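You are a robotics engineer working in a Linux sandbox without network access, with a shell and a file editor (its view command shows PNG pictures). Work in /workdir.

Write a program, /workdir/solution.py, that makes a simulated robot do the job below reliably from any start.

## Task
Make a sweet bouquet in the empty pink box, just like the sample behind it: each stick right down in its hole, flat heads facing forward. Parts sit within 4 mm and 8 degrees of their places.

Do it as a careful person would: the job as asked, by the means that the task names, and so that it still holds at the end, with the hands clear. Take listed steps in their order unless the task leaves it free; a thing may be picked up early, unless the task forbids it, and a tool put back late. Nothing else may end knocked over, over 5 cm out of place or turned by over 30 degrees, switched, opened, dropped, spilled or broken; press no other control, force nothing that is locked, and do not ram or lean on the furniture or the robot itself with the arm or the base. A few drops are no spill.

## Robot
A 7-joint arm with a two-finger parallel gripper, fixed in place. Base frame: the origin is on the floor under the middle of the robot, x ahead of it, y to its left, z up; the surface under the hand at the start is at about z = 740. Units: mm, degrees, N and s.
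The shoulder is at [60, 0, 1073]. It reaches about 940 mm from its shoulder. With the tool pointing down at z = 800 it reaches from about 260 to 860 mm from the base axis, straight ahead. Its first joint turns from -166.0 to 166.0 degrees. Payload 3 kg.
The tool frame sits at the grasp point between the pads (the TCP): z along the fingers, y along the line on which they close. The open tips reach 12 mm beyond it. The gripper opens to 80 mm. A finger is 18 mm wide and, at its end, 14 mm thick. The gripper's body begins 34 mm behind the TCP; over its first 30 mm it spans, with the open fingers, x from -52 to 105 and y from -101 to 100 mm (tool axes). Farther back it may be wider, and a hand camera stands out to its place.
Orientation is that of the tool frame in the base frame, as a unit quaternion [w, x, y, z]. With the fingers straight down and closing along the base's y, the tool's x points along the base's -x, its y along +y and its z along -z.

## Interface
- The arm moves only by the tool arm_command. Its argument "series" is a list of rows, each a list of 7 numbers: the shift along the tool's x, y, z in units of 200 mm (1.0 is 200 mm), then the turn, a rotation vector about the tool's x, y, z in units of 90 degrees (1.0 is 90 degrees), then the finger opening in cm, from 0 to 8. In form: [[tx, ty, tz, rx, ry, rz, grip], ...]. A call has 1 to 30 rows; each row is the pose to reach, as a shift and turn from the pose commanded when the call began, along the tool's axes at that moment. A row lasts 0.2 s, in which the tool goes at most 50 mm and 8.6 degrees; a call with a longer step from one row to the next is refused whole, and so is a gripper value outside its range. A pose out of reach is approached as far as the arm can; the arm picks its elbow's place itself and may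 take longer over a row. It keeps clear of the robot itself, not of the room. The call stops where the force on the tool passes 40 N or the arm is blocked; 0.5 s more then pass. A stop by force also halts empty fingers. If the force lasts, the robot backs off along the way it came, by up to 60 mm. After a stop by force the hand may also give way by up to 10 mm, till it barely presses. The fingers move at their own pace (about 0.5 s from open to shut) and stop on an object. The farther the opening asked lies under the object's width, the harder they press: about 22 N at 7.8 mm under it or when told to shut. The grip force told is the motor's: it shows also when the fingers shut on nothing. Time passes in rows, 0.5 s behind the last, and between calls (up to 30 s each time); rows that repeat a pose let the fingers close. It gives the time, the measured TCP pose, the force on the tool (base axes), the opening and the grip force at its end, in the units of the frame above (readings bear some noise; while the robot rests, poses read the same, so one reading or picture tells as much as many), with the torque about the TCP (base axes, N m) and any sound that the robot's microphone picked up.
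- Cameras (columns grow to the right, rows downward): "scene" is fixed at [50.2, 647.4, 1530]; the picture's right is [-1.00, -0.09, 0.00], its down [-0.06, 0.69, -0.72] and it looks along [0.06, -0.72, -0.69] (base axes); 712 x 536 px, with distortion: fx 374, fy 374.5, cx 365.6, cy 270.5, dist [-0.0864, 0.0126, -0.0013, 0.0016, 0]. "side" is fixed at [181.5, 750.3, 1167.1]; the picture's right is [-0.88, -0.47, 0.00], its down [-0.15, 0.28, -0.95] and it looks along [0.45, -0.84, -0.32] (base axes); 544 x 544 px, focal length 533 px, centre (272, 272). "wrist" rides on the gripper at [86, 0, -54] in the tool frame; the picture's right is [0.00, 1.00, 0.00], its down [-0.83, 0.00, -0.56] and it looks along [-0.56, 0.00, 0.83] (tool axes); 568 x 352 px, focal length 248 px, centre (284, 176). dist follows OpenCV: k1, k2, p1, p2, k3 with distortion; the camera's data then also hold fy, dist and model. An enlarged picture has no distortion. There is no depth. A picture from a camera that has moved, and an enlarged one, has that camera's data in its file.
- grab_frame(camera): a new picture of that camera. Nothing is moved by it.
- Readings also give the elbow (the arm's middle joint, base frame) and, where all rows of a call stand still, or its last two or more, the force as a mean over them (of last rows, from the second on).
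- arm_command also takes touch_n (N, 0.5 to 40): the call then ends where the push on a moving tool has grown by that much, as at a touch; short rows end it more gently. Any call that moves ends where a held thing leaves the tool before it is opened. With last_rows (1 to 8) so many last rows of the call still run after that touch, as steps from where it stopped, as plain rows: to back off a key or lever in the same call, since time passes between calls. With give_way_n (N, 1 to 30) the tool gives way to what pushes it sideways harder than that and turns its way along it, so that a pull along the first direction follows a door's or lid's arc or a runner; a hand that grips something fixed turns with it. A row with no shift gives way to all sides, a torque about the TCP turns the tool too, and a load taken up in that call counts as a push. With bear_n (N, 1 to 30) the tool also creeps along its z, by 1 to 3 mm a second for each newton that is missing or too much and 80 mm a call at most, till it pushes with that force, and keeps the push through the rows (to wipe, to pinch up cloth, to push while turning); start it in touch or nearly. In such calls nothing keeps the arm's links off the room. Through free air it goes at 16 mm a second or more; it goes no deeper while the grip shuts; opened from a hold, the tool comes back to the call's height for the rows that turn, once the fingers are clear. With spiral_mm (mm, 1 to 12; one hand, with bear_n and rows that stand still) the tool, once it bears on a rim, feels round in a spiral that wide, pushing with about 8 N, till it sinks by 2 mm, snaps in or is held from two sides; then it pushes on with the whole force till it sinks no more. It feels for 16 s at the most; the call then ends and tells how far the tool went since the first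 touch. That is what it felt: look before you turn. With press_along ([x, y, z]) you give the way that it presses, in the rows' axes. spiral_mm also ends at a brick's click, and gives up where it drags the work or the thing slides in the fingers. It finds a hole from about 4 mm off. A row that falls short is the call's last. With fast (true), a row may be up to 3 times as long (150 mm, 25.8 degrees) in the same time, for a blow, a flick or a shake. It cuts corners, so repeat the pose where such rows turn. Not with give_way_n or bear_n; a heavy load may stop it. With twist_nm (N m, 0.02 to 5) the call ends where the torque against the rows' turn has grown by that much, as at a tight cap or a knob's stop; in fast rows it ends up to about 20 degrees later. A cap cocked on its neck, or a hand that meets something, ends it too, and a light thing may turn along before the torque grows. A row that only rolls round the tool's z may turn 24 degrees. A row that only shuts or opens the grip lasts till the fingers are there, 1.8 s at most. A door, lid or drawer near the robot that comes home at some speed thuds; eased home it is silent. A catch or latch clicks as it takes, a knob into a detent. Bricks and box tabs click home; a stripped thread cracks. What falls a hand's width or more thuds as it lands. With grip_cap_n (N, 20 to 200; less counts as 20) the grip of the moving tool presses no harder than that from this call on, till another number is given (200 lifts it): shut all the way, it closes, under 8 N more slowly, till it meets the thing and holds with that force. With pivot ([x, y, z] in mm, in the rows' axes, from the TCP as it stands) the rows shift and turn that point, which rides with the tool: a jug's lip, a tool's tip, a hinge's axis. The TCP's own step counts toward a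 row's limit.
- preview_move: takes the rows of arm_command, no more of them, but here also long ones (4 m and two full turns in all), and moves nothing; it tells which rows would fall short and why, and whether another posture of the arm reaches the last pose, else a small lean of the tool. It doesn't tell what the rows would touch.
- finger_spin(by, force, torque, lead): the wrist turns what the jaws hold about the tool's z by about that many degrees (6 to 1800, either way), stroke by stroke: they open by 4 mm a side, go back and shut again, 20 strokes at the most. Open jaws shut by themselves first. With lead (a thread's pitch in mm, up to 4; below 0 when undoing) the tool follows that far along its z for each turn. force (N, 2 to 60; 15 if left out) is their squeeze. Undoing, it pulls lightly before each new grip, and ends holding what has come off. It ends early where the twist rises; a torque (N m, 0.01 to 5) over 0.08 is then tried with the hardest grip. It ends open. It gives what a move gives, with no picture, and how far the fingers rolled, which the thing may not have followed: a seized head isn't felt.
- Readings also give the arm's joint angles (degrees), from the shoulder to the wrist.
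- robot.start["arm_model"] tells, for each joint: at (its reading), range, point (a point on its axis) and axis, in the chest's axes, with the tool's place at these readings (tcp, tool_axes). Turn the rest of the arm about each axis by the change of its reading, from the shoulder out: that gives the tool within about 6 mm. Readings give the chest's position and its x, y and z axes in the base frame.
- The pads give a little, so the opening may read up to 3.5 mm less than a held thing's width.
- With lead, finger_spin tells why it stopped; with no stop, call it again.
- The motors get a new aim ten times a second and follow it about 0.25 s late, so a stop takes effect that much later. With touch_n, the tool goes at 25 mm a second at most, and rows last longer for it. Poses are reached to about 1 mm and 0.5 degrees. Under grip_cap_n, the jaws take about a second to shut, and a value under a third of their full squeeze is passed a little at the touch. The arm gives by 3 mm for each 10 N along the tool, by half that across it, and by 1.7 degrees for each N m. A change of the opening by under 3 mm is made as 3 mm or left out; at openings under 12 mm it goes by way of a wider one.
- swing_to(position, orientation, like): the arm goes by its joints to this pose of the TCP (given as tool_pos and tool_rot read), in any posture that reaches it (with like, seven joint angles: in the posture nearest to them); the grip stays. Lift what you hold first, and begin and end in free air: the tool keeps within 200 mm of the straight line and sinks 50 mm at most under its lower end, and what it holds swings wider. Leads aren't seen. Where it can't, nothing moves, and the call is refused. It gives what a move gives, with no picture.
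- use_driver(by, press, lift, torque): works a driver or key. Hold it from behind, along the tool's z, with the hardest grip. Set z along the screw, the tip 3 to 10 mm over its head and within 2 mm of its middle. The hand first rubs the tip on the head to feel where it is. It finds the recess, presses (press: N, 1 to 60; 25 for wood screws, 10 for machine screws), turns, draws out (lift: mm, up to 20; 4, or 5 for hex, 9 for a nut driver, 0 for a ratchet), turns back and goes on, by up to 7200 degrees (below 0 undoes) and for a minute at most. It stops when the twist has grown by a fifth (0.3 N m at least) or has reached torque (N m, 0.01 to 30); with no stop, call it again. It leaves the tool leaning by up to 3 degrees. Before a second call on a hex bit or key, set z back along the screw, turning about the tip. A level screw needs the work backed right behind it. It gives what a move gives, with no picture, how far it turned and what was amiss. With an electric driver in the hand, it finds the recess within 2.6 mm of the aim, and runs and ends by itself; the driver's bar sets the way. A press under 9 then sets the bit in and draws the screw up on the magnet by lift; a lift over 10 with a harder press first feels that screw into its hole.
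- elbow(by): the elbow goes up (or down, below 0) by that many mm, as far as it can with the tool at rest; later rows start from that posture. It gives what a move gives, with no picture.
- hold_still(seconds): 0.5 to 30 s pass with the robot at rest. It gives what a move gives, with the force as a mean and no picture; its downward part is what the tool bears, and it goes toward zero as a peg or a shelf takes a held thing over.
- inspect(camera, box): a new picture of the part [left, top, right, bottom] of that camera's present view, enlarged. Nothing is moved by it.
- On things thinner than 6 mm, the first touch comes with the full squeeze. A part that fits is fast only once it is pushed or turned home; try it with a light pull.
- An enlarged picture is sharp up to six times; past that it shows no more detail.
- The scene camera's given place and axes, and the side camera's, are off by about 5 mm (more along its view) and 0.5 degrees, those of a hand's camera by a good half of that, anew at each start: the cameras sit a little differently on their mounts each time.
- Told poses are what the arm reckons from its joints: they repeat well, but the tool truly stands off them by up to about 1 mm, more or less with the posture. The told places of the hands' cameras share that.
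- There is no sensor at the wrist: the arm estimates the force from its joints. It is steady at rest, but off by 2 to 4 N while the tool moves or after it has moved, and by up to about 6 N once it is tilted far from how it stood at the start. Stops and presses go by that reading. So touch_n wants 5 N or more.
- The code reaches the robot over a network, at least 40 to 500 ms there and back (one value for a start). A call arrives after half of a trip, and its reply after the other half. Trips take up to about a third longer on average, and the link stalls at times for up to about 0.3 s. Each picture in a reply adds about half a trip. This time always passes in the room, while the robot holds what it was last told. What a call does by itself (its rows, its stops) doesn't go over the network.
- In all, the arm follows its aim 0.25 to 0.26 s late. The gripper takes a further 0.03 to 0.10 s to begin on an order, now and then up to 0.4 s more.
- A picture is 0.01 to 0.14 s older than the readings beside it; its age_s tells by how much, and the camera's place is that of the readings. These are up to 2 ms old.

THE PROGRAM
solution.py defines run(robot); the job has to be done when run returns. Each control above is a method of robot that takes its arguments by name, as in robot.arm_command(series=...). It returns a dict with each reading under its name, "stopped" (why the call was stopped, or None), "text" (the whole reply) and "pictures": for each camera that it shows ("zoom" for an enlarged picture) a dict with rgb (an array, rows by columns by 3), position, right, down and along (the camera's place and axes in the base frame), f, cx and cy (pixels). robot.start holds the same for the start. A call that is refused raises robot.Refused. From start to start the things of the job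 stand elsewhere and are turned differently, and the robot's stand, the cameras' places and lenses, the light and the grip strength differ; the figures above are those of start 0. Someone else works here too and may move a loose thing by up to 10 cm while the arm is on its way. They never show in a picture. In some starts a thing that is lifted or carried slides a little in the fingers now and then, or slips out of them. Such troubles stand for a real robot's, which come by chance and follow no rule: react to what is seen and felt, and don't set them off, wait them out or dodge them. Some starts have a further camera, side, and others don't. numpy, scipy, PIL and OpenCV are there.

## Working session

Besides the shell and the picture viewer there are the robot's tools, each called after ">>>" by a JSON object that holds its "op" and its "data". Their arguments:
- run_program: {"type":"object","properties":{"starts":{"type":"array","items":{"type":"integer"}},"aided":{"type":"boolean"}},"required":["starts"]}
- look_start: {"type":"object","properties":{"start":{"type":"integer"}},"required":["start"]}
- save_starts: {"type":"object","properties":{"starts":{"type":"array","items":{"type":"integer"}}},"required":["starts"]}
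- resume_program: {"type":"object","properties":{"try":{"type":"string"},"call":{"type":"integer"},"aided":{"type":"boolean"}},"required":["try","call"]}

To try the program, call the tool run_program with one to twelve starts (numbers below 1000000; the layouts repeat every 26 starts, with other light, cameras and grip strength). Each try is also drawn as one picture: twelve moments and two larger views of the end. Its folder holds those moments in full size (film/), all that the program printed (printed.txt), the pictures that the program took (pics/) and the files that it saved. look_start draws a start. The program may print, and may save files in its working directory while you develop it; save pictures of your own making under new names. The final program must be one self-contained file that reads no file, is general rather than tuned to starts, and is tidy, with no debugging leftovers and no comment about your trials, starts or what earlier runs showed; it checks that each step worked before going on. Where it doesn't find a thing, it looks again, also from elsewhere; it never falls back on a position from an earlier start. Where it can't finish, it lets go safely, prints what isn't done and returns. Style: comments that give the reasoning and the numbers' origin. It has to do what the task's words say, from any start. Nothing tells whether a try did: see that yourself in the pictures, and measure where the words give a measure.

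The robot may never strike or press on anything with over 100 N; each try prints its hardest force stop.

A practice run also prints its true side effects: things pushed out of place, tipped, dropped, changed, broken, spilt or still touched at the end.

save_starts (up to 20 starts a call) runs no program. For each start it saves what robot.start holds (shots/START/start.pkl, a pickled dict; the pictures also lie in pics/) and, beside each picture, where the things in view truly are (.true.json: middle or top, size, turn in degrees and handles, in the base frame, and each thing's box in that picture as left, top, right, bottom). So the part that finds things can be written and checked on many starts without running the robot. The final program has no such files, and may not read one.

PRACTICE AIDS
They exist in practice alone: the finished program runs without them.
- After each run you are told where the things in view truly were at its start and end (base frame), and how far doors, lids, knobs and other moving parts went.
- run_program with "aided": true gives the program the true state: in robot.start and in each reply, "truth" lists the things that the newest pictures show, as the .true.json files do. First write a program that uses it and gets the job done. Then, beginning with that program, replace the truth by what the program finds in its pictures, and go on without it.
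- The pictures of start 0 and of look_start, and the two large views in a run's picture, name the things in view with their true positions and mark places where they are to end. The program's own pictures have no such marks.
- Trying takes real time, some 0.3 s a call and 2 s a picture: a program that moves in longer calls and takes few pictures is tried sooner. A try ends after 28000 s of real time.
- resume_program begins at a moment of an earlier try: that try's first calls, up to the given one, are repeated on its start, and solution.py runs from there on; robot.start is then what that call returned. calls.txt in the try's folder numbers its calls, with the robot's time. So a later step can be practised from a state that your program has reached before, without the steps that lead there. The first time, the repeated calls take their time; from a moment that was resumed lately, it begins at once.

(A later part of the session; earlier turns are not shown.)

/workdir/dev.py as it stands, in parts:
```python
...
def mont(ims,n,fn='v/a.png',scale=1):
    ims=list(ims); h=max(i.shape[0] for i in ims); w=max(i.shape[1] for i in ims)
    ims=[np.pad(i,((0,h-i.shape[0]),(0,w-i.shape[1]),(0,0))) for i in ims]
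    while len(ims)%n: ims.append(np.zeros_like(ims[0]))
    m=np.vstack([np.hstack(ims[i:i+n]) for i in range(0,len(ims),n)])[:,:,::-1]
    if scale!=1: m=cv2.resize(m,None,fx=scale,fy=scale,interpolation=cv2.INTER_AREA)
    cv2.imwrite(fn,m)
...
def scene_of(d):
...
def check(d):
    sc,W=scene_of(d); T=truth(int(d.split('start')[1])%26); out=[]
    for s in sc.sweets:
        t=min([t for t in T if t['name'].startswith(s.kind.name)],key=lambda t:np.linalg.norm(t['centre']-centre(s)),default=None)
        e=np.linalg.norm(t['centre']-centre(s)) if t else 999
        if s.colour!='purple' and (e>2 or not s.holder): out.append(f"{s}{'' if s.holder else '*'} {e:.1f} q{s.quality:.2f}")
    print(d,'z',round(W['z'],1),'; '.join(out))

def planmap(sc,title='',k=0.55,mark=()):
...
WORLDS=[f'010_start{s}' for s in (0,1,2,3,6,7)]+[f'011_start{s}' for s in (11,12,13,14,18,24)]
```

View /workdir/v/a.png

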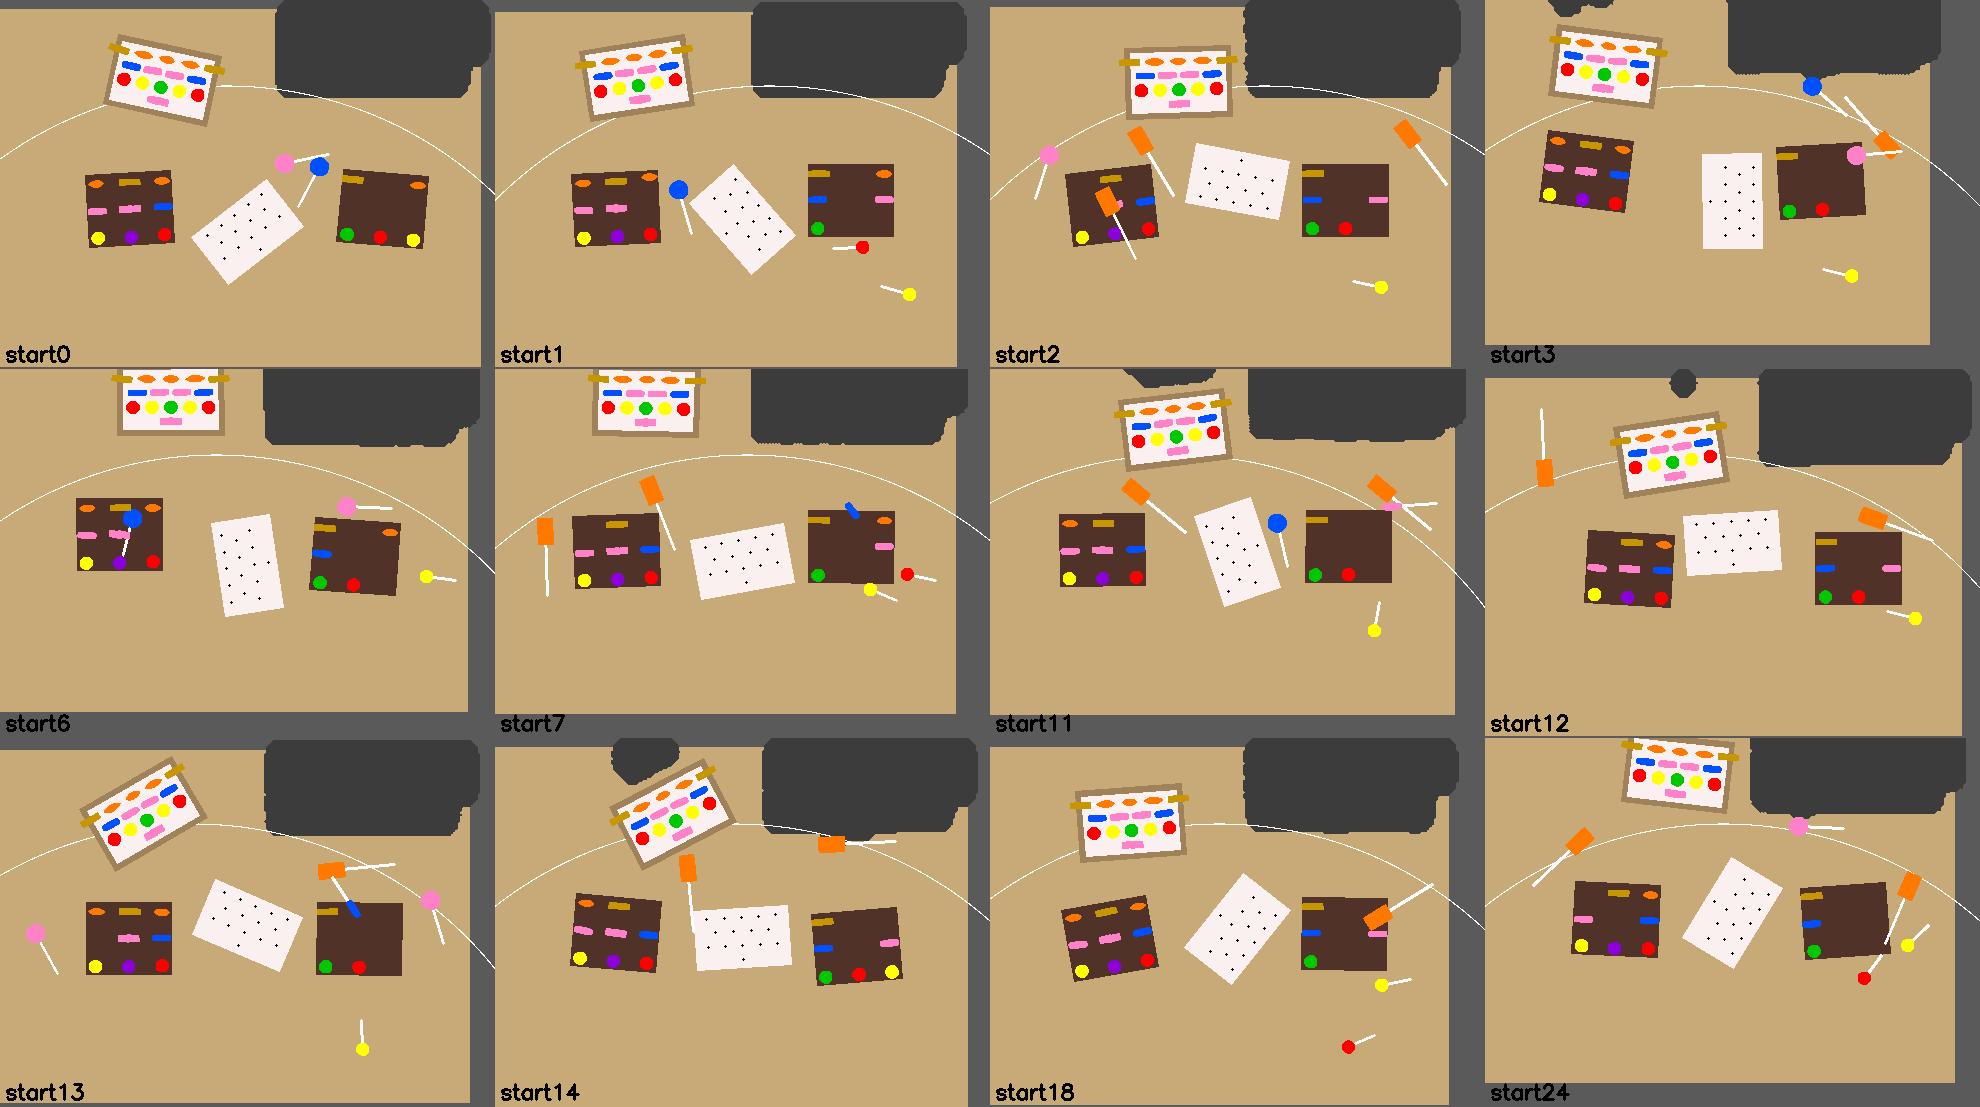

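View /workdir/start0/pics/000_side.png

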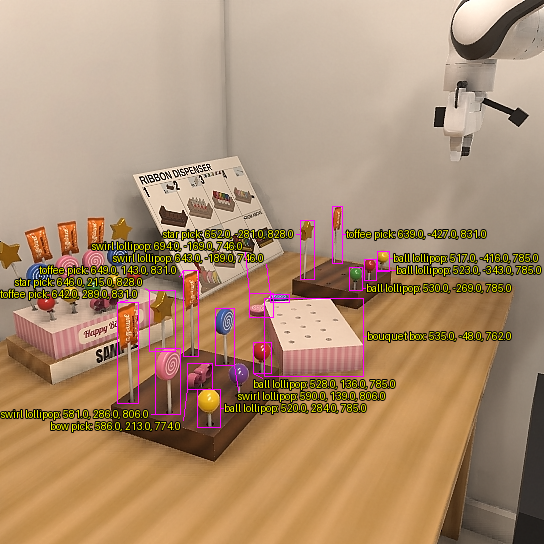

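>>> {"op": "run_program", "data": {"starts": [4,5,8,9,10,15,16]}}

```text
start 4: the program ran to its end; ended at 145 s after 68 calls; force stops 0; side effects: none; picture: runs/013_start4/film.png
truly, at the start (base frame, mm): bouquet box middle [614.0, 73.0, 762.0], turned 130.0 degrees; ball lollipop middle [542.0, 424.0, 785.0], turned -97.0 degrees; ball lollipop middle [524.0, 277.0, 785.0], turned -97.0 degrees; swirl lollipop middle [602.0, 416.0, 806.0], turned -97.0 degrees; bow pick middle [594.0, 344.0, 774.0], turned -97.0 degrees; swirl lollipop middle [586.0, 270.0, 806.0], turned -97.0 degrees; toffee pick middle [663.0, 408.0, 831.0], turned -97.0 degrees; star pick middle [654.0, 335.0, 828.0], turned -97.0 degrees; toffee pick middle [742.0, 260.0, 747.0], turned -147.0 degrees; ball lollipop middle [542.0, -108.0, 785.0], turned -90.0 degrees; ball lollipop middle [542.0, -182.0, 785.0], turned -90.0 degrees; ball lollipop middle [464.0, -147.0, 753.0], turned -117.0 degrees; swirl lollipop middle [684.0, -286.0, 746.0], turned 83.0 degrees; swirl lollipop middle [606.0, -256.0, 806.0], turned -90.0 degrees; star pick middle [666.0, -109.0, 828.0], turned -90.0 degrees; toffee pick middle [791.0, -17.0, 747.0], turned 14.0 degrees
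truly, at the end (base frame, mm): bouquet box middle [614.0, 73.0, 762.0], turned 130.0 degrees; ball lollipop middle [542.0, 424.0, 785.0], turned -97.0 degrees; ball lollipop middle [524.0, 277.0, 785.0], turned -97.0 degrees; swirl lollipop middle [602.0, 416.0, 806.0], turned -97.0 degrees; bow pick middle [594.0, 344.0, 774.0], turned -97.0 degrees; swirl lollipop middle [586.0, 270.0, 806.0], turned -97.0 degrees; toffee pick middle [663.0, 408.0, 831.0], turned -97.0 degrees; star pick middle [654.0, 335.0, 828.0], turned -97.0 degrees; toffee pick middle [742.0, 260.0, 747.0], turned -147.0 degrees; ball lollipop middle [542.0, -108.0, 785.0], turned -90.0 degrees; ball lollipop middle [542.0, -182.0, 785.0], turned -90.0 degrees; ball lollipop middle [464.0, -147.0, 753.0], turned -117.0 degrees; swirl lollipop middle [684.0, -286.0, 746.0], turned 83.0 degrees; swirl lollipop middle [606.0, -256.0, 806.0], turned -90.0 degrees; star pick middle [666.0, -109.0, 828.0], turned -90.0 degrees; toffee pick middle [791.0, -17.0, 747.0], turned 14.0 degrees
t 160 pics 31 stands 2 sweets 16 pattern 15 []

start 5: the program ran to its end; ended at 110 s after 52 calls; force stops 0; side effects: none; picture: runs/013_start5/film.png
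truly, at the start (base frame, mm): bouquet box middle [494.0, 572.0, 762.0], turned -123.0 degrees; ball lollipop middle [216.0, 731.0, 785.0], turned -48.0 degrees; ball lollipop middle [316.0, 621.0, 785.0], turned -48.0 degrees; swirl lollipop middle [262.0, 771.0, 806.0], turned -48.0 degrees; bow pick middle [311.0, 717.0, 774.0], turned -48.0 degrees; swirl lollipop middle [362.0, 662.0, 806.0], turned -48.0 degrees; toffee pick middle [308.0, 811.0, 831.0], turned -48.0 degrees; star pick middle [357.0, 756.0, 828.0], turned -48.0 degrees; toffee pick middle [406.0, 702.0, 831.0], turned -48.0 degrees; ball lollipop middle [566.0, 342.0, 785.0], turned -45.0 degrees; ball lollipop middle [632.0, 216.0, 753.0], turned -144.0 degrees; ball lollipop middle [734.0, 209.0, 753.0], turned 135.0 degrees; swirl lollipop middle [611.0, 387.0, 806.0], turned -45.0 degrees; swirl lollipop middle [746.0, 452.0, 746.0], turned -23.0 degrees; star pick middle [654.0, 428.0, 828.0], turned -45.0 degrees; toffee pick middle [757.0, 324.0, 831.0], turned -45.0 degrees
truly, at the end (base frame, mm): bouquet box middle [494.0, 572.0, 762.0], turned -123.0 degrees; ball lollipop middle [216.0, 731.0, 785.0], turned -48.0 degrees; ball lollipop middle [316.0, 621.0, 785.0], turned -48.0 degrees; swirl lollipop middle [262.0, 771.0, 806.0], turned -48.0 degrees; bow pick middle [311.0, 717.0, 774.0], turned -48.0 degrees; swirl lollipop middle [362.0, 662.0, 806.0], turned -48.0 degrees; toffee pick middle [308.0, 811.0, 831.0], turned -48.0 degrees; star pick middle [357.0, 756.0, 828.0], turned -48.0 degrees; toffee pick middle [406.0, 702.0, 831.0], turned -48.0 degrees; ball lollipop middle [566.0, 342.0, 785.0], turned -45.0 degrees; ball lollipop middle [632.0, 216.0, 753.0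], turned -144.0 degrees; ball lollipop middle [734.0, 209.0, 753.0], turned 135.0 degrees; swirl lollipop middle [611.0, 387.0, 806.0], turned -45.0 degrees; swirl lollipop middle [746.0, 452.0, 746.0], turned -23.0 degrees; star pick middle [654.0, 428.0, 828.0], turned -45.0 degrees; toffee pick middle [757.0, 324.0, 831.0], turned -45.0 degrees
t 112 pics 23 stands 2 sweets 16 pattern 15 []

start 8: the program ran to its end; ended at 111 s after 49 calls; force stops 0; side effects: none; picture: runs/013_start8/film.png
truly, at the start (base frame, mm): bouquet box middle [493.0, 525.0, 762.0], turned -133.0 degrees; ball lollipop middle [183.0, 694.0, 785.0], turned -43.0 degrees; ball lollipop middle [293.0, 594.0, 785.0], turned -43.0 degrees; swirl lollipop middle [226.0, 739.0, 806.0], turned -43.0 degrees; bow pick middle [280.0, 690.0, 774.0], turned -43.0 degrees; swirl lollipop middle [362.0, 643.0, 782.0], turned -166.0 degrees; toffee pick middle [268.0, 783.0, 831.0], turned -43.0 degrees; star pick middle [322.0, 733.0, 828.0], turned -43.0 degrees; toffee pick middle [457.0, 680.0, 747.0], turned 138.0 degrees; ball lollipop middle [566.0, 342.0, 785.0], turned -45.0 degrees; ball lollipop middle [744.0, 183.0, 753.0], turned -105.0 degrees; ball lollipop middle [671.0, 238.0, 785.0], turned -45.0 degrees; swirl lollipop middle [630.0, 473.0, 746.0], turned 128.0 degrees; swirl lollipop middle [715.0, 283.0, 806.0], turned -45.0 degrees; star pick middle [654.0, 429.0, 828.0], turned -45.0 degrees; toffee pick middle [757.0, 324.0, 831.0], turned -45.0 degrees
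truly, at the end (base frame, mm): bouquet box middle [493.0, 525.0, 762.0], turned -133.0 degrees; ball lollipop middle [183.0, 694.0, 785.0], turned -43.0 degrees; ball lollipop middle [293.0, 594.0, 785.0], turned -43.0 degrees; swirl lollipop middle [226.0, 739.0, 806.0], turned -43.0 degrees; bow pick middle [280.0, 690.0, 774.0], turned -43.0 degrees; swirl lollipop middle [362.0, 643.0, 782.0], turned -166.0 degrees; toffee pick middle [268.0, 783.0, 831.0], turned -43.0 degrees; star pick middle [322.0, 733.0, 828.0], turned -43.0 degrees; toffee pick middle [457.0, 680.0, 747.0], turned 138.0 degrees; ball lollipop middle [566.0, 342.0, 785.0], turned -45.0 degrees; ball lollipop middle [744.0, 183.0, 753.0], turned -105.0 degrees; ball lollipop middle [671.0, 238.0, 785.0], turned -45.0 degrees; swirl lollipop middle [630.0, 473.0, 746.0], turned 128.0 degrees; swirl lollipop middle [715.0, 283.0, 806.0], turned -45.0 degrees; star pick middle [654.0, 429.0, 828.0], turned -45.0 degrees; toffee pick middle [757.0, 324.0, 831.0], turned -45.0 degrees
t 112 pics 22 stands 2 sweets 16 pattern 15 []

start 9: the program ran to its end; ended at 139 s after 65 calls; force stops 0; side effects: none; picture: runs/013_start9/film.png
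truly, at the start (base frame, mm): bouquet box middle [591.0, 391.0, 762.0], turned 83.0 degrees; ball lollipop middle [306.0, 636.0, 785.0], turned -50.0 degrees; ball lollipop middle [403.0, 523.0, 785.0], turned -50.0 degrees; swirl lollipop middle [354.0, 675.0, 806.0], turned -50.0 degrees; bow pick middle [402.0, 619.0, 774.0], turned -50.0 degrees; swirl lollipop middle [515.0, 611.0, 782.0], turned -107.0 degrees; toffee pick middle [402.0, 714.0, 831.0], turned -50.0 degrees; star pick middle [449.0, 657.0, 828.0], turned -50.0 degrees; toffee pick middle [587.0, 569.0, 747.0], turned 84.0 degrees; ball lollipop middle [656.0, 216.0, 785.0], turned -42.0 degrees; ball lollipop middle [710.0, 166.0, 785.0], turned -42.0 degrees; ball lollipop middle [765.0, 117.0, 785.0], turned -42.0 degrees; swirl lollipop middle [834.0, 296.0, 746.0], turned 63.0 degrees; swirl lollipop middle [807.0, 162.0, 806.0], turned -42.0 degrees; star pick middle [740.0, 306.0, 828.0], turned -42.0 degrees; toffee pick middle [850.0, 342.0, 747.0], turned 80.0 degrees
truly, at the end (base frame, mm): bouquet box middle [591.0, 391.0, 762.0], turned 83.0 degrees; ball lollipop middle [306.0, 636.0, 785.0], turned -50.0 degrees; ball lollipop middle [403.0, 523.0, 785.0], turned -50.0 degrees; swirl lollipop middle [354.0, 675.0, 806.0], turned -50.0 degrees; bow pick middle [402.0, 619.0, 774.0], turned -50.0 degrees; swirl lollipop middle [515.0, 611.0, 782.0], turned -107.0 degrees; toffee pick middle [402.0, 714.0, 831.0], turned -50.0 degrees; star pick middle [449.0, 657.0, 828.0], turned -50.0 degrees; toffee pick middle [587.0, 569.0, 747.0], turned 84.0 degrees; ball lollipop middle [656.0, 216.0, 785.0], turned -42.0 degrees; ball lollipop middle [710.0, 166.0, 785.0], turned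 -42.0 degrees; ball lollipop middle [765.0, 117.0, 785.0], turned -42.0 degrees; swirl lollipop middle [834.0, 296.0, 746.0], turned 63.0 degrees; swirl lollipop middle [807.0, 162.0, 806.0], turned -42.0 degrees; star pick middle [740.0, 306.0, 828.0], turned -42.0 degrees; toffee pick middle [850.0, 342.0, 747.0], turned 80.0 degrees
t 161 pics 30 stands 2 sweets 16 pattern 15 []

start 10: the program ran to its end; ended at 135 s after 54 calls; force stops 0; side effects: none; picture: runs/013_start10/film.png
truly, at the start (base frame, mm): bouquet box middle [563.0, -26.0, 762.0], turned -137.0 degrees; ball lollipop middle [518.0, 308.0, 785.0], turned -88.0 degrees; ball lollipop middle [524.0, 160.0, 785.0], turned -88.0 degrees; swirl lollipop middle [578.0, 310.0, 806.0], turned -88.0 degrees; bow pick middle [582.0, 237.0, 774.0], turned -88.0 degrees; swirl lollipop middle [586.0, 163.0, 806.0], turned -88.0 degrees; toffee pick middle [640.0, 311.0, 831.0], turned -88.0 degrees; star pick middle [643.0, 238.0, 828.0], turned -88.0 degrees; toffee pick middle [645.0, 165.0, 831.0], turned -88.0 degrees; ball lollipop middle [542.0, -208.0, 785.0], turned -90.0 degrees; ball lollipop middle [543.0, -282.0, 785.0], turned -90.0 degrees; ball lollipop middle [504.0, -407.0, 753.0], turned 5.0 degrees; swirl lollipop middle [588.0, -185.0, 800.0], turned -63.0 degrees; swirl lollipop middle [606.0, -356.0, 806.0], turned -90.0 degrees; star pick middle [666.0, -209.0, 828.0], turned -90.0 degrees; toffee pick middle [665.0, -356.0, 831.0], turned -90.0 degrees
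truly, at the end (base frame, mm): bouquet box middle [563.0, -26.0, 762.0], turned -137.0 degrees; ball lollipop middle [518.0, 308.0, 785.0], turned -88.0 degrees; ball lollipop middle [524.0, 160.0, 785.0], turned -88.0 degrees; swirl lollipop middle [578.0, 310.0, 806.0], turned -88.0 degrees; bow pick middle [582.0, 237.0, 774.0], turned -88.0 degrees; swirl lollipop middle [586.0, 163.0, 806.0], turned -88.0 degrees; toffee pick middle [640.0, 311.0, 831.0], turned -88.0 degrees; star pick middle [643.0, 238.0, 828.0], turned -88.0 degrees; toffee pick middle [645.0, 165.0, 831.0], turned -88.0 degrees; ball lollipop middle [542.0, -208.0, 785.0], turned -90.0 degrees; ball lollipop middle [543.0, -282.0, 785.0], turned -90.0 degrees; ball lollipop middle [504.0, -407.0, 753.0], turned 5.0 degrees; swirl lollipop middle [588.0, -185.0, 800.0], turned -63.0 degrees; swirl lollipop middle [606.0, -356.0, 806.0], turned -90.0 degrees; star pick middle [666.0, -209.0, 828.0], turned -90.0 degrees; toffee pick middle [665.0, -356.0, 831.0], turned -90.0 degrees
t 149 pics 26 stands 2 sweets 16 pattern 15 []

start 15: the program ran to its end; ended at 116 s after 53 calls; force stops 0; side effects: none; picture: runs/013_start15/film.png
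truly, at the start (base frame, mm): bouquet box middle [433.0, 459.0, 762.0], turned -173.0 degrees; ball lollipop middle [129.0, 679.0, 785.0], turned -44.0 degrees; ball lollipop middle [236.0, 576.0, 785.0], turned -44.0 degrees; swirl lollipop middle [173.0, 722.0, 806.0], turned -44.0 degrees; bow pick middle [226.0, 672.0, 774.0], turned -44.0 degrees; swirl lollipop middle [280.0, 621.0, 806.0], turned -44.0 degrees; toffee pick middle [216.0, 766.0, 831.0], turned -44.0 degrees; star pick middle [269.0, 714.0, 828.0], turned -44.0 degrees; toffee pick middle [321.0, 663.0, 831.0], turned -44.0 degrees; ball lollipop middle [531.0, 307.0, 785.0], turned -45.0 degrees; ball lollipop middle [583.0, 255.0, 785.0], turned -45.0 degrees; ball lollipop middle [635.0, 143.0, 753.0], turned 75.0 degrees; swirl lollipop middle [671.0, 345.0, 806.0], turned 135.0 degrees; swirl lollipop middle [680.0, 247.0, 806.0], turned -45.0 degrees; star pick middle [617.0, 395.0, 828.0], turned -45.0 degrees; toffee pick middle [807.0, 346.0, 747.0], turned 96.0 degrees
truly, at the end (base frame, mm): bouquet box middle [433.0, 459.0, 762.0], turned -173.0 degrees; ball lollipop middle [129.0, 679.0, 785.0], turned -44.0 degrees; ball lollipop middle [236.0, 576.0, 785.0], turned -44.0 degrees; swirl lollipop middle [173.0, 722.0, 806.0], turned -44.0 degrees; bow pick middle [226.0, 672.0, 774.0], turned -44.0 degrees; swirl lollipop middle [280.0, 621.0, 806.0], turned -44.0 degrees; toffee pick middle [216.0, 766.0, 831.0], turned -44.0 degrees; star pick middle [269.0, 714.0, 828.0], turned -44.0 degrees; toffee pick middle [321.0, 663.0, 831.0], turned -44.0 degrees; ball lollipop middle [531.0, 307.0, 785.0], turned -45.0 degrees; ball lollipop middle [583.0, 255.0, 785.0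], turned -45.0 degrees; ball lollipop middle [635.0, 143.0, 753.0], turned 75.0 degrees; swirl lollipop middle [671.0, 345.0, 806.0], turned 135.0 degrees; swirl lollipop middle [680.0, 247.0, 806.0], turned -45.0 degrees; star pick middle [617.0, 395.0, 828.0], turned -45.0 degrees; toffee pick middle [807.0, 346.0, 747.0], turned 96.0 degrees
t 136 pics 26 stands 2 sweets 16 pattern 15 []

start 16: the program ran to its end; ended at 156 s after 63 calls; force stops 0; side effects: none; picture: runs/013_start16/film.png
truly, at the start (base frame, mm): bouquet box middle [554.0, -103.0, 762.0], turned 149.0 degrees; ball lollipop middle [531.0, 266.0, 785.0], turned -88.0 degrees; ball lollipop middle [535.0, 118.0, 785.0], turned -88.0 degrees; swirl lollipop middle [614.0, 405.0, 746.0], turned 138.0 degrees; bow pick middle [594.0, 194.0, 774.0], turned -88.0 degrees; swirl lollipop middle [597.0, 120.0, 806.0], turned -88.0 degrees; toffee pick middle [653.0, 268.0, 831.0], turned -88.0 degrees; star pick middle [655.0, 194.0, 828.0], turned -88.0 degrees; toffee pick middle [656.0, 122.0, 831.0], turned -88.0 degrees; ball lollipop middle [543.0, -253.0, 785.0], turned -91.0 degrees; ball lollipop middle [542.0, -327.0, 785.0], turned -91.0 degrees; ball lollipop middle [403.0, -387.0, 753.0], turned 128.0 degrees; swirl lollipop middle [606.0, -254.0, 806.0], turned -91.0 degrees; swirl lollipop middle [576.0, -503.0, 746.0], turned 150.0 degrees; star pick middle [666.0, -256.0, 828.0], turned -91.0 degrees; toffee pick middle [663.0, -403.0, 831.0], turned -91.0 degrees
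truly, at the end (base frame, mm): bouquet box middle [554.0, -103.0, 762.0], turned 149.0 degrees; ball lollipop middle [531.0, 266.0, 785.0], turned -88.0 degrees; ball lollipop middle [535.0, 118.0, 785.0], turned -88.0 degrees; swirl lollipop middle [614.0, 405.0, 746.0], turned 138.0 degrees; bow pick middle [594.0, 194.0, 774.0], turned -88.0 degrees; swirl lollipop middle [597.0, 120.0, 806.0], turned -88.0 degrees; toffee pick middle [653.0, 268.0, 831.0], turned -88.0 degrees; star pick middle [655.0, 194.0, 828.0], turned -88.0 degrees; toffee pick middle [656.0, 122.0, 831.0], turned -88.0 degrees; ball lollipop middle [543.0, -253.0, 785.0], turned -91.0 degrees; ball lollipop middle [542.0, -327.0, 785.0], turned -91.0 degrees; ball lollipop middle [403.0, -387.0, 753.0], turned 128.0 degrees; swirl lollipop middle [606.0, -254.0, 806.0], turned -91.0 degrees; swirl lollipop middle [576.0, -503.0, 746.0], turned 150.0 degrees; star pick middle [666.0, -256.0, 828.0], turned -91.0 degrees; toffee pick middle [663.0, -403.0, 831.0], turned -91.0 degrees
t 172 pics 28 stands 2 sweets 16 pattern 15 []
```

>>> {"op": "run_program", "data": {"starts": [17,19,20,21,22,23,25]}}

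```text
start 17: the program ran to its end; ended at 124 s after 56 calls; force stops 0; side effects: none; picture: runs/014_start17/film.png
truly, at the start (base frame, mm): bouquet box middle [538.0, 408.0, 762.0], turned 58.0 degrees; ball lollipop middle [259.0, 644.0, 785.0], turned -46.0 degrees; ball lollipop middle [363.0, 539.0, 785.0], turned -46.0 degrees; swirl lollipop middle [304.0, 686.0, 806.0], turned -46.0 degrees; bow pick middle [356.0, 635.0, 774.0], turned -46.0 degrees; swirl lollipop middle [499.0, 621.0, 746.0], turned 46.0 degrees; toffee pick middle [349.0, 729.0, 831.0], turned -46.0 degrees; star pick middle [400.0, 676.0, 828.0], turned -46.0 degrees; toffee pick middle [450.0, 623.0, 831.0], turned -46.0 degrees; ball lollipop middle [637.0, 272.0, 785.0], turned -45.0 degrees; ball lollipop middle [689.0, 219.0, 785.0], turned -45.0 degrees; ball lollipop middle [760.0, 82.0, 753.0], turned 174.0 degrees; swirl lollipop middle [682.0, 317.0, 806.0], turned -45.0 degrees; swirl lollipop middle [786.0, 212.0, 806.0], turned -45.0 degrees; star pick middle [725.0, 358.0, 828.0], turned -45.0 degrees; toffee pick middle [828.0, 254.0, 831.0], turned -45.0 degrees
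truly, at the end (base frame, mm): bouquet box middle [538.0, 408.0, 762.0], turned 58.0 degrees; ball lollipop middle [259.0, 644.0, 785.0], turned -46.0 degrees; ball lollipop middle [363.0, 539.0, 785.0], turned -46.0 degrees; swirl lollipop middle [304.0, 686.0, 806.0], turned -46.0 degrees; bow pick middle [356.0, 635.0, 774.0], turned -46.0 degrees; swirl lollipop middle [499.0, 621.0, 746.0], turned 46.0 degrees; toffee pick middle [349.0, 729.0, 831.0], turned -46.0 degrees; star pick middle [400.0, 676.0, 828.0], turned -46.0 degrees; toffee pick middle [450.0, 623.0, 831.0], turned -46.0 degrees; ball lollipop middle [637.0, 272.0, 785.0], turned -45.0 degrees; ball lollipop middle [689.0, 219.0, 785.0], turned -45.0 degrees; ball lollipop middle [760.0, 82.0, 753.0], turned 174.0 degrees; swirl lollipop middle [682.0, 317.0, 806.0], turned -45.0 degrees; swirl lollipop middle [786.0, 212.0, 806.0], turned -45.0 degrees; star pick middle [725.0, 358.0, 828.0], turned -45.0 degrees; toffee pick middle [828.0, 254.0, 831.0], turned -45.0 degrees
t 187 pics 26 stands 2 sweets 16 pattern 15 []

start 19: the program ran to its end; ended at 174 s after 113 calls; force stops 0; side effects: none; picture: runs/014_start19/film.png
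truly, at the start (base frame, mm): bouquet box middle [650.0, -74.0, 762.0], turned 86.0 degrees; ball lollipop middle [538.0, 289.0, 785.0], turned -87.0 degrees; ball lollipop middle [546.0, 140.0, 785.0], turned -87.0 degrees; swirl lollipop middle [600.0, 290.0, 806.0], turned -87.0 degrees; bow pick middle [604.0, 217.0, 774.0], turned -87.0 degrees; swirl lollipop middle [657.0, 111.0, 782.0], turned 155.0 degrees; toffee pick middle [661.0, 293.0, 831.0], turned -87.0 degrees; star pick middle [664.0, 218.0, 828.0], turned -87.0 degrees; toffee pick middle [727.0, 162.0, 747.0], turned -3.0 degrees; ball lollipop middle [542.0, -258.0, 785.0], turned -90.0 degrees; ball lollipop middle [488.0, -308.0, 753.0], turned 148.0 degrees; ball lollipop middle [431.0, -406.0, 753.0], turned -121.0 degrees; swirl lollipop middle [604.0, -258.0, 806.0], turned -90.0 degrees; swirl lollipop middle [763.0, -334.0, 746.0], turned -22.0 degrees; star pick middle [665.0, -259.0, 828.0], turned -90.0 degrees; toffee pick middle [711.0, -440.0, 747.0], turned 129.0 degrees
truly, at the end (base frame, mm): bouquet box middle [650.0, -74.0, 762.0], turned 86.0 degrees; ball lollipop middle [538.0, 289.0, 785.0], turned -87.0 degrees; ball lollipop middle [546.0, 140.0, 785.0], turned -87.0 degrees; swirl lollipop middle [600.0, 290.0, 806.0], turned -87.0 degrees; bow pick middle [604.0, 217.0, 774.0], turned -87.0 degrees; swirl lollipop middle [657.0, 111.0, 782.0], turned 155.0 degrees; toffee pick middle [661.0, 293.0, 831.0], turned -87.0 degrees; star pick middle [664.0, 218.0, 828.0], turned -87.0 degrees; toffee pick middle [727.0, 162.0, 747.0], turned -3.0 degrees; ball lollipop middle [542.0, -258.0, 785.0], turned -90.0 degrees; ball lollipop middle [488.0, -308.0,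 753.0], turned 148.0 degrees; ball lollipop middle [431.0, -406.0, 753.0], turned -121.0 degrees; swirl lollipop middle [604.0, -258.0, 806.0], turned -90.0 degrees; swirl lollipop middle [763.0, -334.0, 746.0], turned -22.0 degrees; star pick middle [665.0, -259.0, 828.0], turned -90.0 degrees; toffee pick middle [711.0, -440.0, 747.0], turned 129.0 degrees
Traceback (most recent call last):
  File "solution.py", line 1973, in run
    S.survey()
    ~~~~~~~~^^
  File "solution.py", line 1482, in survey
    raise Unfinished("the empty box or the sample was not found")
<run_path>.Unfinished: the empty box or the sample was not found

t 166 pics 56 stands 0 sweets 0 pattern 0 []

start 20: the program ran to its end; ended at 146 s after 60 calls; force stops 0; side effects: none; picture: runs/014_start20/film.png
truly, at the start (base frame, mm): bouquet box middle [500.0, 413.0, 762.0], turned 119.0 degrees; ball lollipop middle [253.0, 640.0, 785.0], turned -38.0 degrees; ball lollipop middle [370.0, 549.0, 785.0], turned -38.0 degrees; swirl lollipop middle [292.0, 688.0, 806.0], turned -38.0 degrees; bow pick middle [350.0, 643.0, 774.0], turned -38.0 degrees; swirl lollipop middle [409.0, 598.0, 806.0], turned -38.0 degrees; toffee pick middle [330.0, 736.0, 831.0], turned -38.0 degrees; star pick middle [389.0, 690.0, 828.0], turned -38.0 degrees; toffee pick middle [506.0, 698.0, 747.0], turned 63.0 degrees; ball lollipop middle [635.0, 278.0, 785.0], turned -47.0 degrees; ball lollipop middle [795.0, 91.0, 753.0], turned -120.0 degrees; ball lollipop middle [736.0, 170.0, 785.0], turned -47.0 degrees; swirl lollipop middle [681.0, 321.0, 806.0], turned -47.0 degrees; swirl lollipop middle [782.0, 214.0, 806.0], turned -47.0 degrees; star pick middle [725.0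, 361.0, 828.0], turned -47.0 degrees; toffee pick middle [825.0, 254.0, 831.0], turned -47.0 degrees
truly, at the end (base frame, mm): bouquet box middle [500.0, 413.0, 762.0], turned 119.0 degrees; ball lollipop middle [253.0, 640.0, 785.0], turned -38.0 degrees; ball lollipop middle [370.0, 549.0, 785.0], turned -38.0 degrees; swirl lollipop middle [292.0, 688.0, 806.0], turned -38.0 degrees; bow pick middle [350.0, 643.0, 774.0], turned -38.0 degrees; swirl lollipop middle [409.0, 598.0, 806.0], turned -38.0 degrees; toffee pick middle [330.0, 736.0, 831.0], turned -38.0 degrees; star pick middle [389.0, 690.0, 828.0], turned -38.0 degrees; toffee pick middle [506.0, 698.0, 747.0], turned 63.0 degrees; ball lollipop middle [635.0, 278.0, 785.0], turned -47.0 degrees; ball lollipop middle [795.0, 91.0, 753.0], turned -120.0 degrees; ball lollipop middle [736.0, 170.0, 785.0], turned -47.0 degrees; swirl lollipop middle [681.0, 321.0, 806.0], turned -47.0 degrees; swirl lollipop middle [782.0, 214.0, 806.0], turned -47.0 degrees; star pick middle [725.0, 361.0, 828.0], turned -47.0 degrees; toffee pick middle [825.0, 254.0, 831.0], turned -47.0 degrees
t 203 pics 27 stands 2 sweets 16 pattern 15 []

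start 21: the program ran to its end; ended at 216 s after 97 calls; force stops 0; side effects: none; picture: runs/014_start21/film.png
truly, at the start (base frame, mm): bouquet box middle [444.0, 527.0, 762.0], turned -111.0 degrees; ball lollipop middle [113.0, 738.0, 785.0], turned -44.0 degrees; ball lollipop middle [219.0, 634.0, 785.0], turned -44.0 degrees; swirl lollipop middle [156.0, 780.0, 806.0], turned -44.0 degrees; bow pick middle [209.0, 730.0, 774.0], turned -44.0 degrees; swirl lollipop middle [262.0, 679.0, 806.0], turned -44.0 degrees; toffee pick middle [199.0, 824.0, 831.0], turned -44.0 degrees; star pick middle [252.0, 772.0, 828.0], turned -44.0 degrees; toffee pick middle [334.0, 717.0, 747.0], turned 156.0 degrees; ball lollipop middle [495.0, 342.0, 785.0], turned -45.0 degrees; ball lollipop middle [530.0, 247.0, 753.0], turned 32.0 degrees; ball lollipop middle [647.0, 167.0, 753.0], turned -101.0 degrees; swirl lollipop middle [507.0, 433.0, 746.0], turned -46.0 degrees; swirl lollipop middle [685.0, 279.0, 782.0], turned -3.0 degrees; star pick middle [583.0, 428.0, 828.0], turned -45.0 degrees; toffee pick middle [702.0, 520.0, 747.0], turned 51.0 degrees
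truly, at the end (base frame, mm): bouquet box middle [444.0, 527.0, 762.0], turned -111.0 degrees; ball lollipop middle [113.0, 738.0, 785.0], turned -44.0 degrees; ball lollipop middle [219.0, 634.0, 785.0], turned -44.0 degrees; swirl lollipop middle [156.0, 780.0, 806.0], turned -44.0 degrees; bow pick middle [209.0, 730.0, 774.0], turned -44.0 degrees; swirl lollipop middle [262.0, 679.0, 806.0], turned -44.0 degrees; toffee pick middle [199.0, 824.0, 831.0], turned -44.0 degrees; star pick middle [252.0, 772.0, 828.0], turned -44.0 degrees; toffee pick middle [334.0, 717.0, 747.0], turned 156.0 degrees; ball lollipop middle [495.0, 342.0, 785.0], turned -45.0 degrees; ball lollipop middle [530.0, 247.0, 753.0], turned 32.0 degrees; ball lollipop middle [647.0, 167.0, 753.0], turned -101.0 degrees; swirl lollipop middle [507.0, 433.0, 746.0], turned -46.0 degrees; swirl lollipop middle [685.0, 279.0, 782.0], turned -3.0 degrees; star pick middle [583.0, 428.0, 828.0], turned -45.0 degrees; toffee pick middle [702.0, 520.0, 747.0], turned 51.0 degrees
t 242 pics 44 stands 2 sweets 16 pattern 15 []

start 22: the program ran to its end; ended at 131 s after 57 calls; force stops 0; side effects: none; picture: runs/014_start22/film.png
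truly, at the start (base frame, mm): bouquet box middle [589.0, -137.0, 762.0], turned 165.0 degrees; ball lollipop middle [570.0, 238.0, 785.0], turned -98.0 degrees; ball lollipop middle [551.0, 91.0, 785.0], turned -98.0 degrees; swirl lollipop middle [631.0, 229.0, 806.0], turned -98.0 degrees; bow pick middle [622.0, 156.0, 774.0], turned -98.0 degrees; swirl lollipop middle [612.0, 83.0, 806.0], turned -98.0 degrees; toffee pick middle [692.0, 220.0, 831.0], turned -98.0 degrees; star pick middle [682.0, 147.0, 828.0], turned -98.0 degrees; toffee pick middle [671.0, 75.0, 831.0], turned -98.0 degrees; ball lollipop middle [544.0, -308.0, 785.0], turned -90.0 degrees; ball lollipop middle [499.0, -378.0, 753.0], turned 178.0 degrees; ball lollipop middle [495.0, -452.0, 753.0], turned 11.0 degrees; swirl lollipop middle [604.0, -308.0, 806.0], turned -90.0 degrees; swirl lollipop middle [604.0, -456.0, 806.0], turned -90.0 degrees; star pick middle [666.0, -309.0, 828.0], turned -90.0 degrees; toffee pick middle [696.0, -513.0, 747.0], turned 87.0 degrees
truly, at the end (base frame, mm): bouquet box middle [589.0, -137.0, 762.0], turned 165.0 degrees; ball lollipop middle [570.0, 238.0, 785.0], turned -98.0 degrees; ball lollipop middle [551.0, 91.0, 785.0], turned -98.0 degrees; swirl lollipop middle [631.0, 229.0, 806.0], turned -98.0 degrees; bow pick middle [622.0, 156.0, 774.0], turned -98.0 degrees; swirl lollipop middle [612.0, 83.0, 806.0], turned -98.0 degrees; toffee pick middle [692.0, 220.0, 831.0], turned -98.0 degrees; star pick middle [682.0, 147.0, 828.0], turned -98.0 degrees; toffee pick middle [671.0, 75.0, 831.0], turned -98.0 degrees; ball lollipop middle [544.0, -308.0, 785.0], turned -90.0 degrees; ball lollipop middle [499.0, -378.0, 753.0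], turned 178.0 degrees; ball lollipop middle [495.0, -452.0, 753.0], turned 11.0 degrees; swirl lollipop middle [604.0, -308.0, 806.0], turned -90.0 degrees; swirl lollipop middle [604.0, -456.0, 806.0], turned -90.0 degrees; star pick middle [666.0, -309.0, 828.0], turned -90.0 degrees; toffee pick middle [696.0, -513.0, 747.0], turned 87.0 degrees
t 203 pics 27 stands 2 sweets 16 pattern 15 []

start 23: the program ran to its end; ended at 178 s after 87 calls; force stops 0; side effects: none; picture: runs/014_start23/film.png
truly, at the start (base frame, mm): bouquet box middle [529.0, 431.0, 762.0], turned -36.0 degrees; ball lollipop middle [275.0, 639.0, 785.0], turned -44.0 degrees; ball lollipop middle [381.0, 536.0, 785.0], turned -44.0 degrees; swirl lollipop middle [317.0, 682.0, 806.0], turned -44.0 degrees; bow pick middle [371.0, 631.0, 774.0], turned -44.0 degrees; swirl lollipop middle [424.0, 581.0, 806.0], turned -44.0 degrees; toffee pick middle [360.0, 725.0, 831.0], turned -44.0 degrees; star pick middle [414.0, 674.0, 828.0], turned -44.0 degrees; toffee pick middle [465.0, 623.0, 831.0], turned -44.0 degrees; ball lollipop middle [629.0, 267.0, 785.0], turned -43.0 degrees; ball lollipop middle [683.0, 216.0, 785.0], turned -43.0 degrees; ball lollipop middle [750.0, 91.0, 753.0], turned 85.0 degrees; swirl lollipop middle [628.0, 361.0, 746.0], turned -45.0 degrees; swirl lollipop middle [806.0, 206.0, 800.0], turned -51.0 degrees; star pick middle [714.0, 356.0, 828.0], turned -43.0 degrees; toffee pick middle [789.0, 434.0, 747.0], turned -109.0 degrees
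truly, at the end (base frame, mm): bouquet box middle [529.0, 431.0, 762.0], turned -36.0 degrees; ball lollipop middle [275.0, 639.0, 785.0], turned -44.0 degrees; ball lollipop middle [381.0, 536.0, 785.0], turned -44.0 degrees; swirl lollipop middle [317.0, 682.0, 806.0], turned -44.0 degrees; bow pick middle [371.0, 631.0, 774.0], turned -44.0 degrees; swirl lollipop middle [424.0, 581.0, 806.0], turned -44.0 degrees; toffee pick middle [360.0, 725.0, 831.0], turned -44.0 degrees; star pick middle [414.0, 674.0, 828.0], turned -44.0 degrees; toffee pick middle [465.0, 623.0, 831.0], turned -44.0 degrees; ball lollipop middle [629.0, 267.0, 785.0], turned -43.0 degrees; ball lollipop middle [683.0, 216.0, 785.0], turned -43.0 degrees; ball lollipop middle [750.0, 91.0, 753.0], turned 85.0 degrees; swirl lollipop middle [628.0, 361.0, 746.0], turned -45.0 degrees; swirl lollipop middle [806.0, 206.0, 800.0], turned -51.0 degrees; star pick middle [714.0, 356.0, 828.0], turned -43.0 degrees; toffee pick middle [789.0, 434.0, 747.0], turned -109.0 degrees
t 274 pics 41 stands 2 sweets 16 pattern 15 []

start 25: the program ran to its end; ended at 130 s after 58 calls; force stops 0; side effects: none; picture: runs/014_start25/film.png
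truly, at the start (base frame, mm): bouquet box middle [481.0, 434.0, 762.0], turned 163.0 degrees; ball lollipop middle [197.0, 646.0, 785.0], turned -41.0 degrees; ball lollipop middle [310.0, 550.0, 785.0], turned -41.0 degrees; swirl lollipop middle [238.0, 692.0, 806.0], turned -41.0 degrees; bow pick middle [294.0, 645.0, 774.0], turned -41.0 degrees; swirl lollipop middle [351.0, 597.0, 806.0], turned -41.0 degrees; toffee pick middle [279.0, 738.0, 831.0], turned -41.0 degrees; star pick middle [335.0, 689.0, 828.0], turned -41.0 degrees; toffee pick middle [390.0, 642.0, 831.0], turned -41.0 degrees; ball lollipop middle [566.0, 272.0, 785.0], turned -45.0 degrees; ball lollipop middle [712.0, 125.0, 753.0], turned -69.0 degrees; ball lollipop middle [554.0, 140.0, 753.0], turned -76.0 degrees; swirl lollipop middle [611.0, 317.0, 806.0], turned -45.0 degrees; swirl lollipop middle [715.0, 212.0, 806.0], turned -45.0 degrees; star pick middle [654.0, 358.0, 828.0], turned -45.0 degrees; toffee pick middle [822.0, 400.0, 747.0], turned -135.0 degrees
truly, at the end (base frame, mm): bouquet box middle [481.0, 434.0, 762.0], turned 163.0 degrees; ball lollipop middle [197.0, 646.0, 785.0], turned -41.0 degrees; ball lollipop middle [310.0, 550.0, 785.0], turned -41.0 degrees; swirl lollipop middle [238.0, 692.0, 806.0], turned -41.0 degrees; bow pick middle [294.0, 645.0, 774.0], turned -41.0 degrees; swirl lollipop middle [351.0, 597.0, 806.0], turned -41.0 degrees; toffee pick middle [279.0, 738.0, 831.0], turned -41.0 degrees; star pick middle [335.0, 689.0, 828.0], turned -41.0 degrees; toffee pick middle [390.0, 642.0, 831.0], turned -41.0 degrees; ball lollipop middle [566.0, 272.0, 785.0], turned -45.0 degrees; ball lollipop middle [712.0, 125.0, 753.0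], turned -69.0 degrees; ball lollipop middle [554.0, 140.0, 753.0], turned -76.0 degrees; swirl lollipop middle [611.0, 317.0, 806.0], turned -45.0 degrees; swirl lollipop middle [715.0, 212.0, 806.0], turned -45.0 degrees; star pick middle [654.0, 358.0, 828.0], turned -45.0 degrees; toffee pick middle [822.0, 400.0, 747.0], turned -135.0 degrees
t 194 pics 28 stands 2 sweets 16 pattern 15 []
```

```bash
cd /workdir
cat >> dev.py <<'E'
WORLDS+=[f'013_start{s}' for s in (4,5,8,9,10,15,16)]+[f'014_start{s}' for s in (17,19,20,21,22,23,25)]
WORLDS.sort(key=lambda d:int(d.split('start')[1]))
E
cat > t.py <<'E'
from dev import *
N=[d for d in WORLDS if d[:3] in('013','014') and not d.endswith('19')]
for d in N: check(d)
mont([planmap(scene_of(d)[0],d[4:],k=0.45) for d in N],4,'v/a.png')
E
OMP_NUM_THREADS=1 python3 t.py
```

```text
013_start4 z 739.0 yellow ball* 0.4 q0.73; orange toffee* 0.9 q0.59; orange toffee* 1.5 q0.56; blue swirl* 1.1 q0.49
013_start5 z 740.5 pink swirl* 2.7 q0.84; yellow ball* 1.9 q0.76; red ball* 1.5 q0.62
013_start8 z 739.7 red ball* 0.7 q0.74; blue swirl* 0.7 q0.67; blue swirl* 0.6 q0.61; orange toffee* 1.6 q0.58
013_start9 z 739.8 red ball 2.1 q0.80; orange toffee* 2.0 q0.78; blue swirl* 0.2 q0.73; orange toffee* 1.0 q0.66; blue swirl* 0.2 q0.63
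013_start10 z 740.3 yellow ball* 1.5 q0.76; blue swirl* 0.6 q0.58
013_start15 z 740.5 yellow ball* 1.8 q0.76; orange toffee* 1.1 q0.62
013_start16 z 740.1 orange toffee 2.2 q0.78; pink swirl* 0.8 q0.75; pink swirl* 0.5 q0.74; yellow ball* 1.0 q0.61
014_start17 z 740.7 gold star 2.0 q0.72; blue swirl 2.0 q0.65; yellow ball* 1.4 q0.72; blue swirl* 0.9 q0.60
014_start20 z 740.9 gold star 2.2 q0.74; yellow ball 2.1 q0.78; blue swirl 2.0 q0.74; red ball* 1.8 q0.73; orange toffee* 1.2 q0.70
014_start21 z 740.4 gold star 2.0 q0.59; pink swirl 3.1 q0.56; blue swirl 2.1 q0.50; orange toffee* 2.7 q0.64; green ball* 29.1 q0.51; blue swirl* 12.3 q0.50; red ball* 2.1 q0.45; orange toffee* 0.6 q0.37; pink swirl* 1.3 q0.87; yellow ball* 1.8 q0.53
014_start22 z 739.4 red ball* 1.0 q0.78; orange toffee* 1.8 q0.72; yellow ball* 0.9 q0.64
014_start23 z 739.9 gold star 2.1 q0.73; orange toffee 2.3 q0.81; orange toffee* 2.2 q0.71; yellow ball* 2.2 q0.64; pink swirl* 1.1 q0.49; blue swirl* 63.1 q0.27
014_start25 z 739.7 red ball* 0.7 q0.81; orange toffee* 1.8 q0.76; yellow ball* 0.5 q0.69
```

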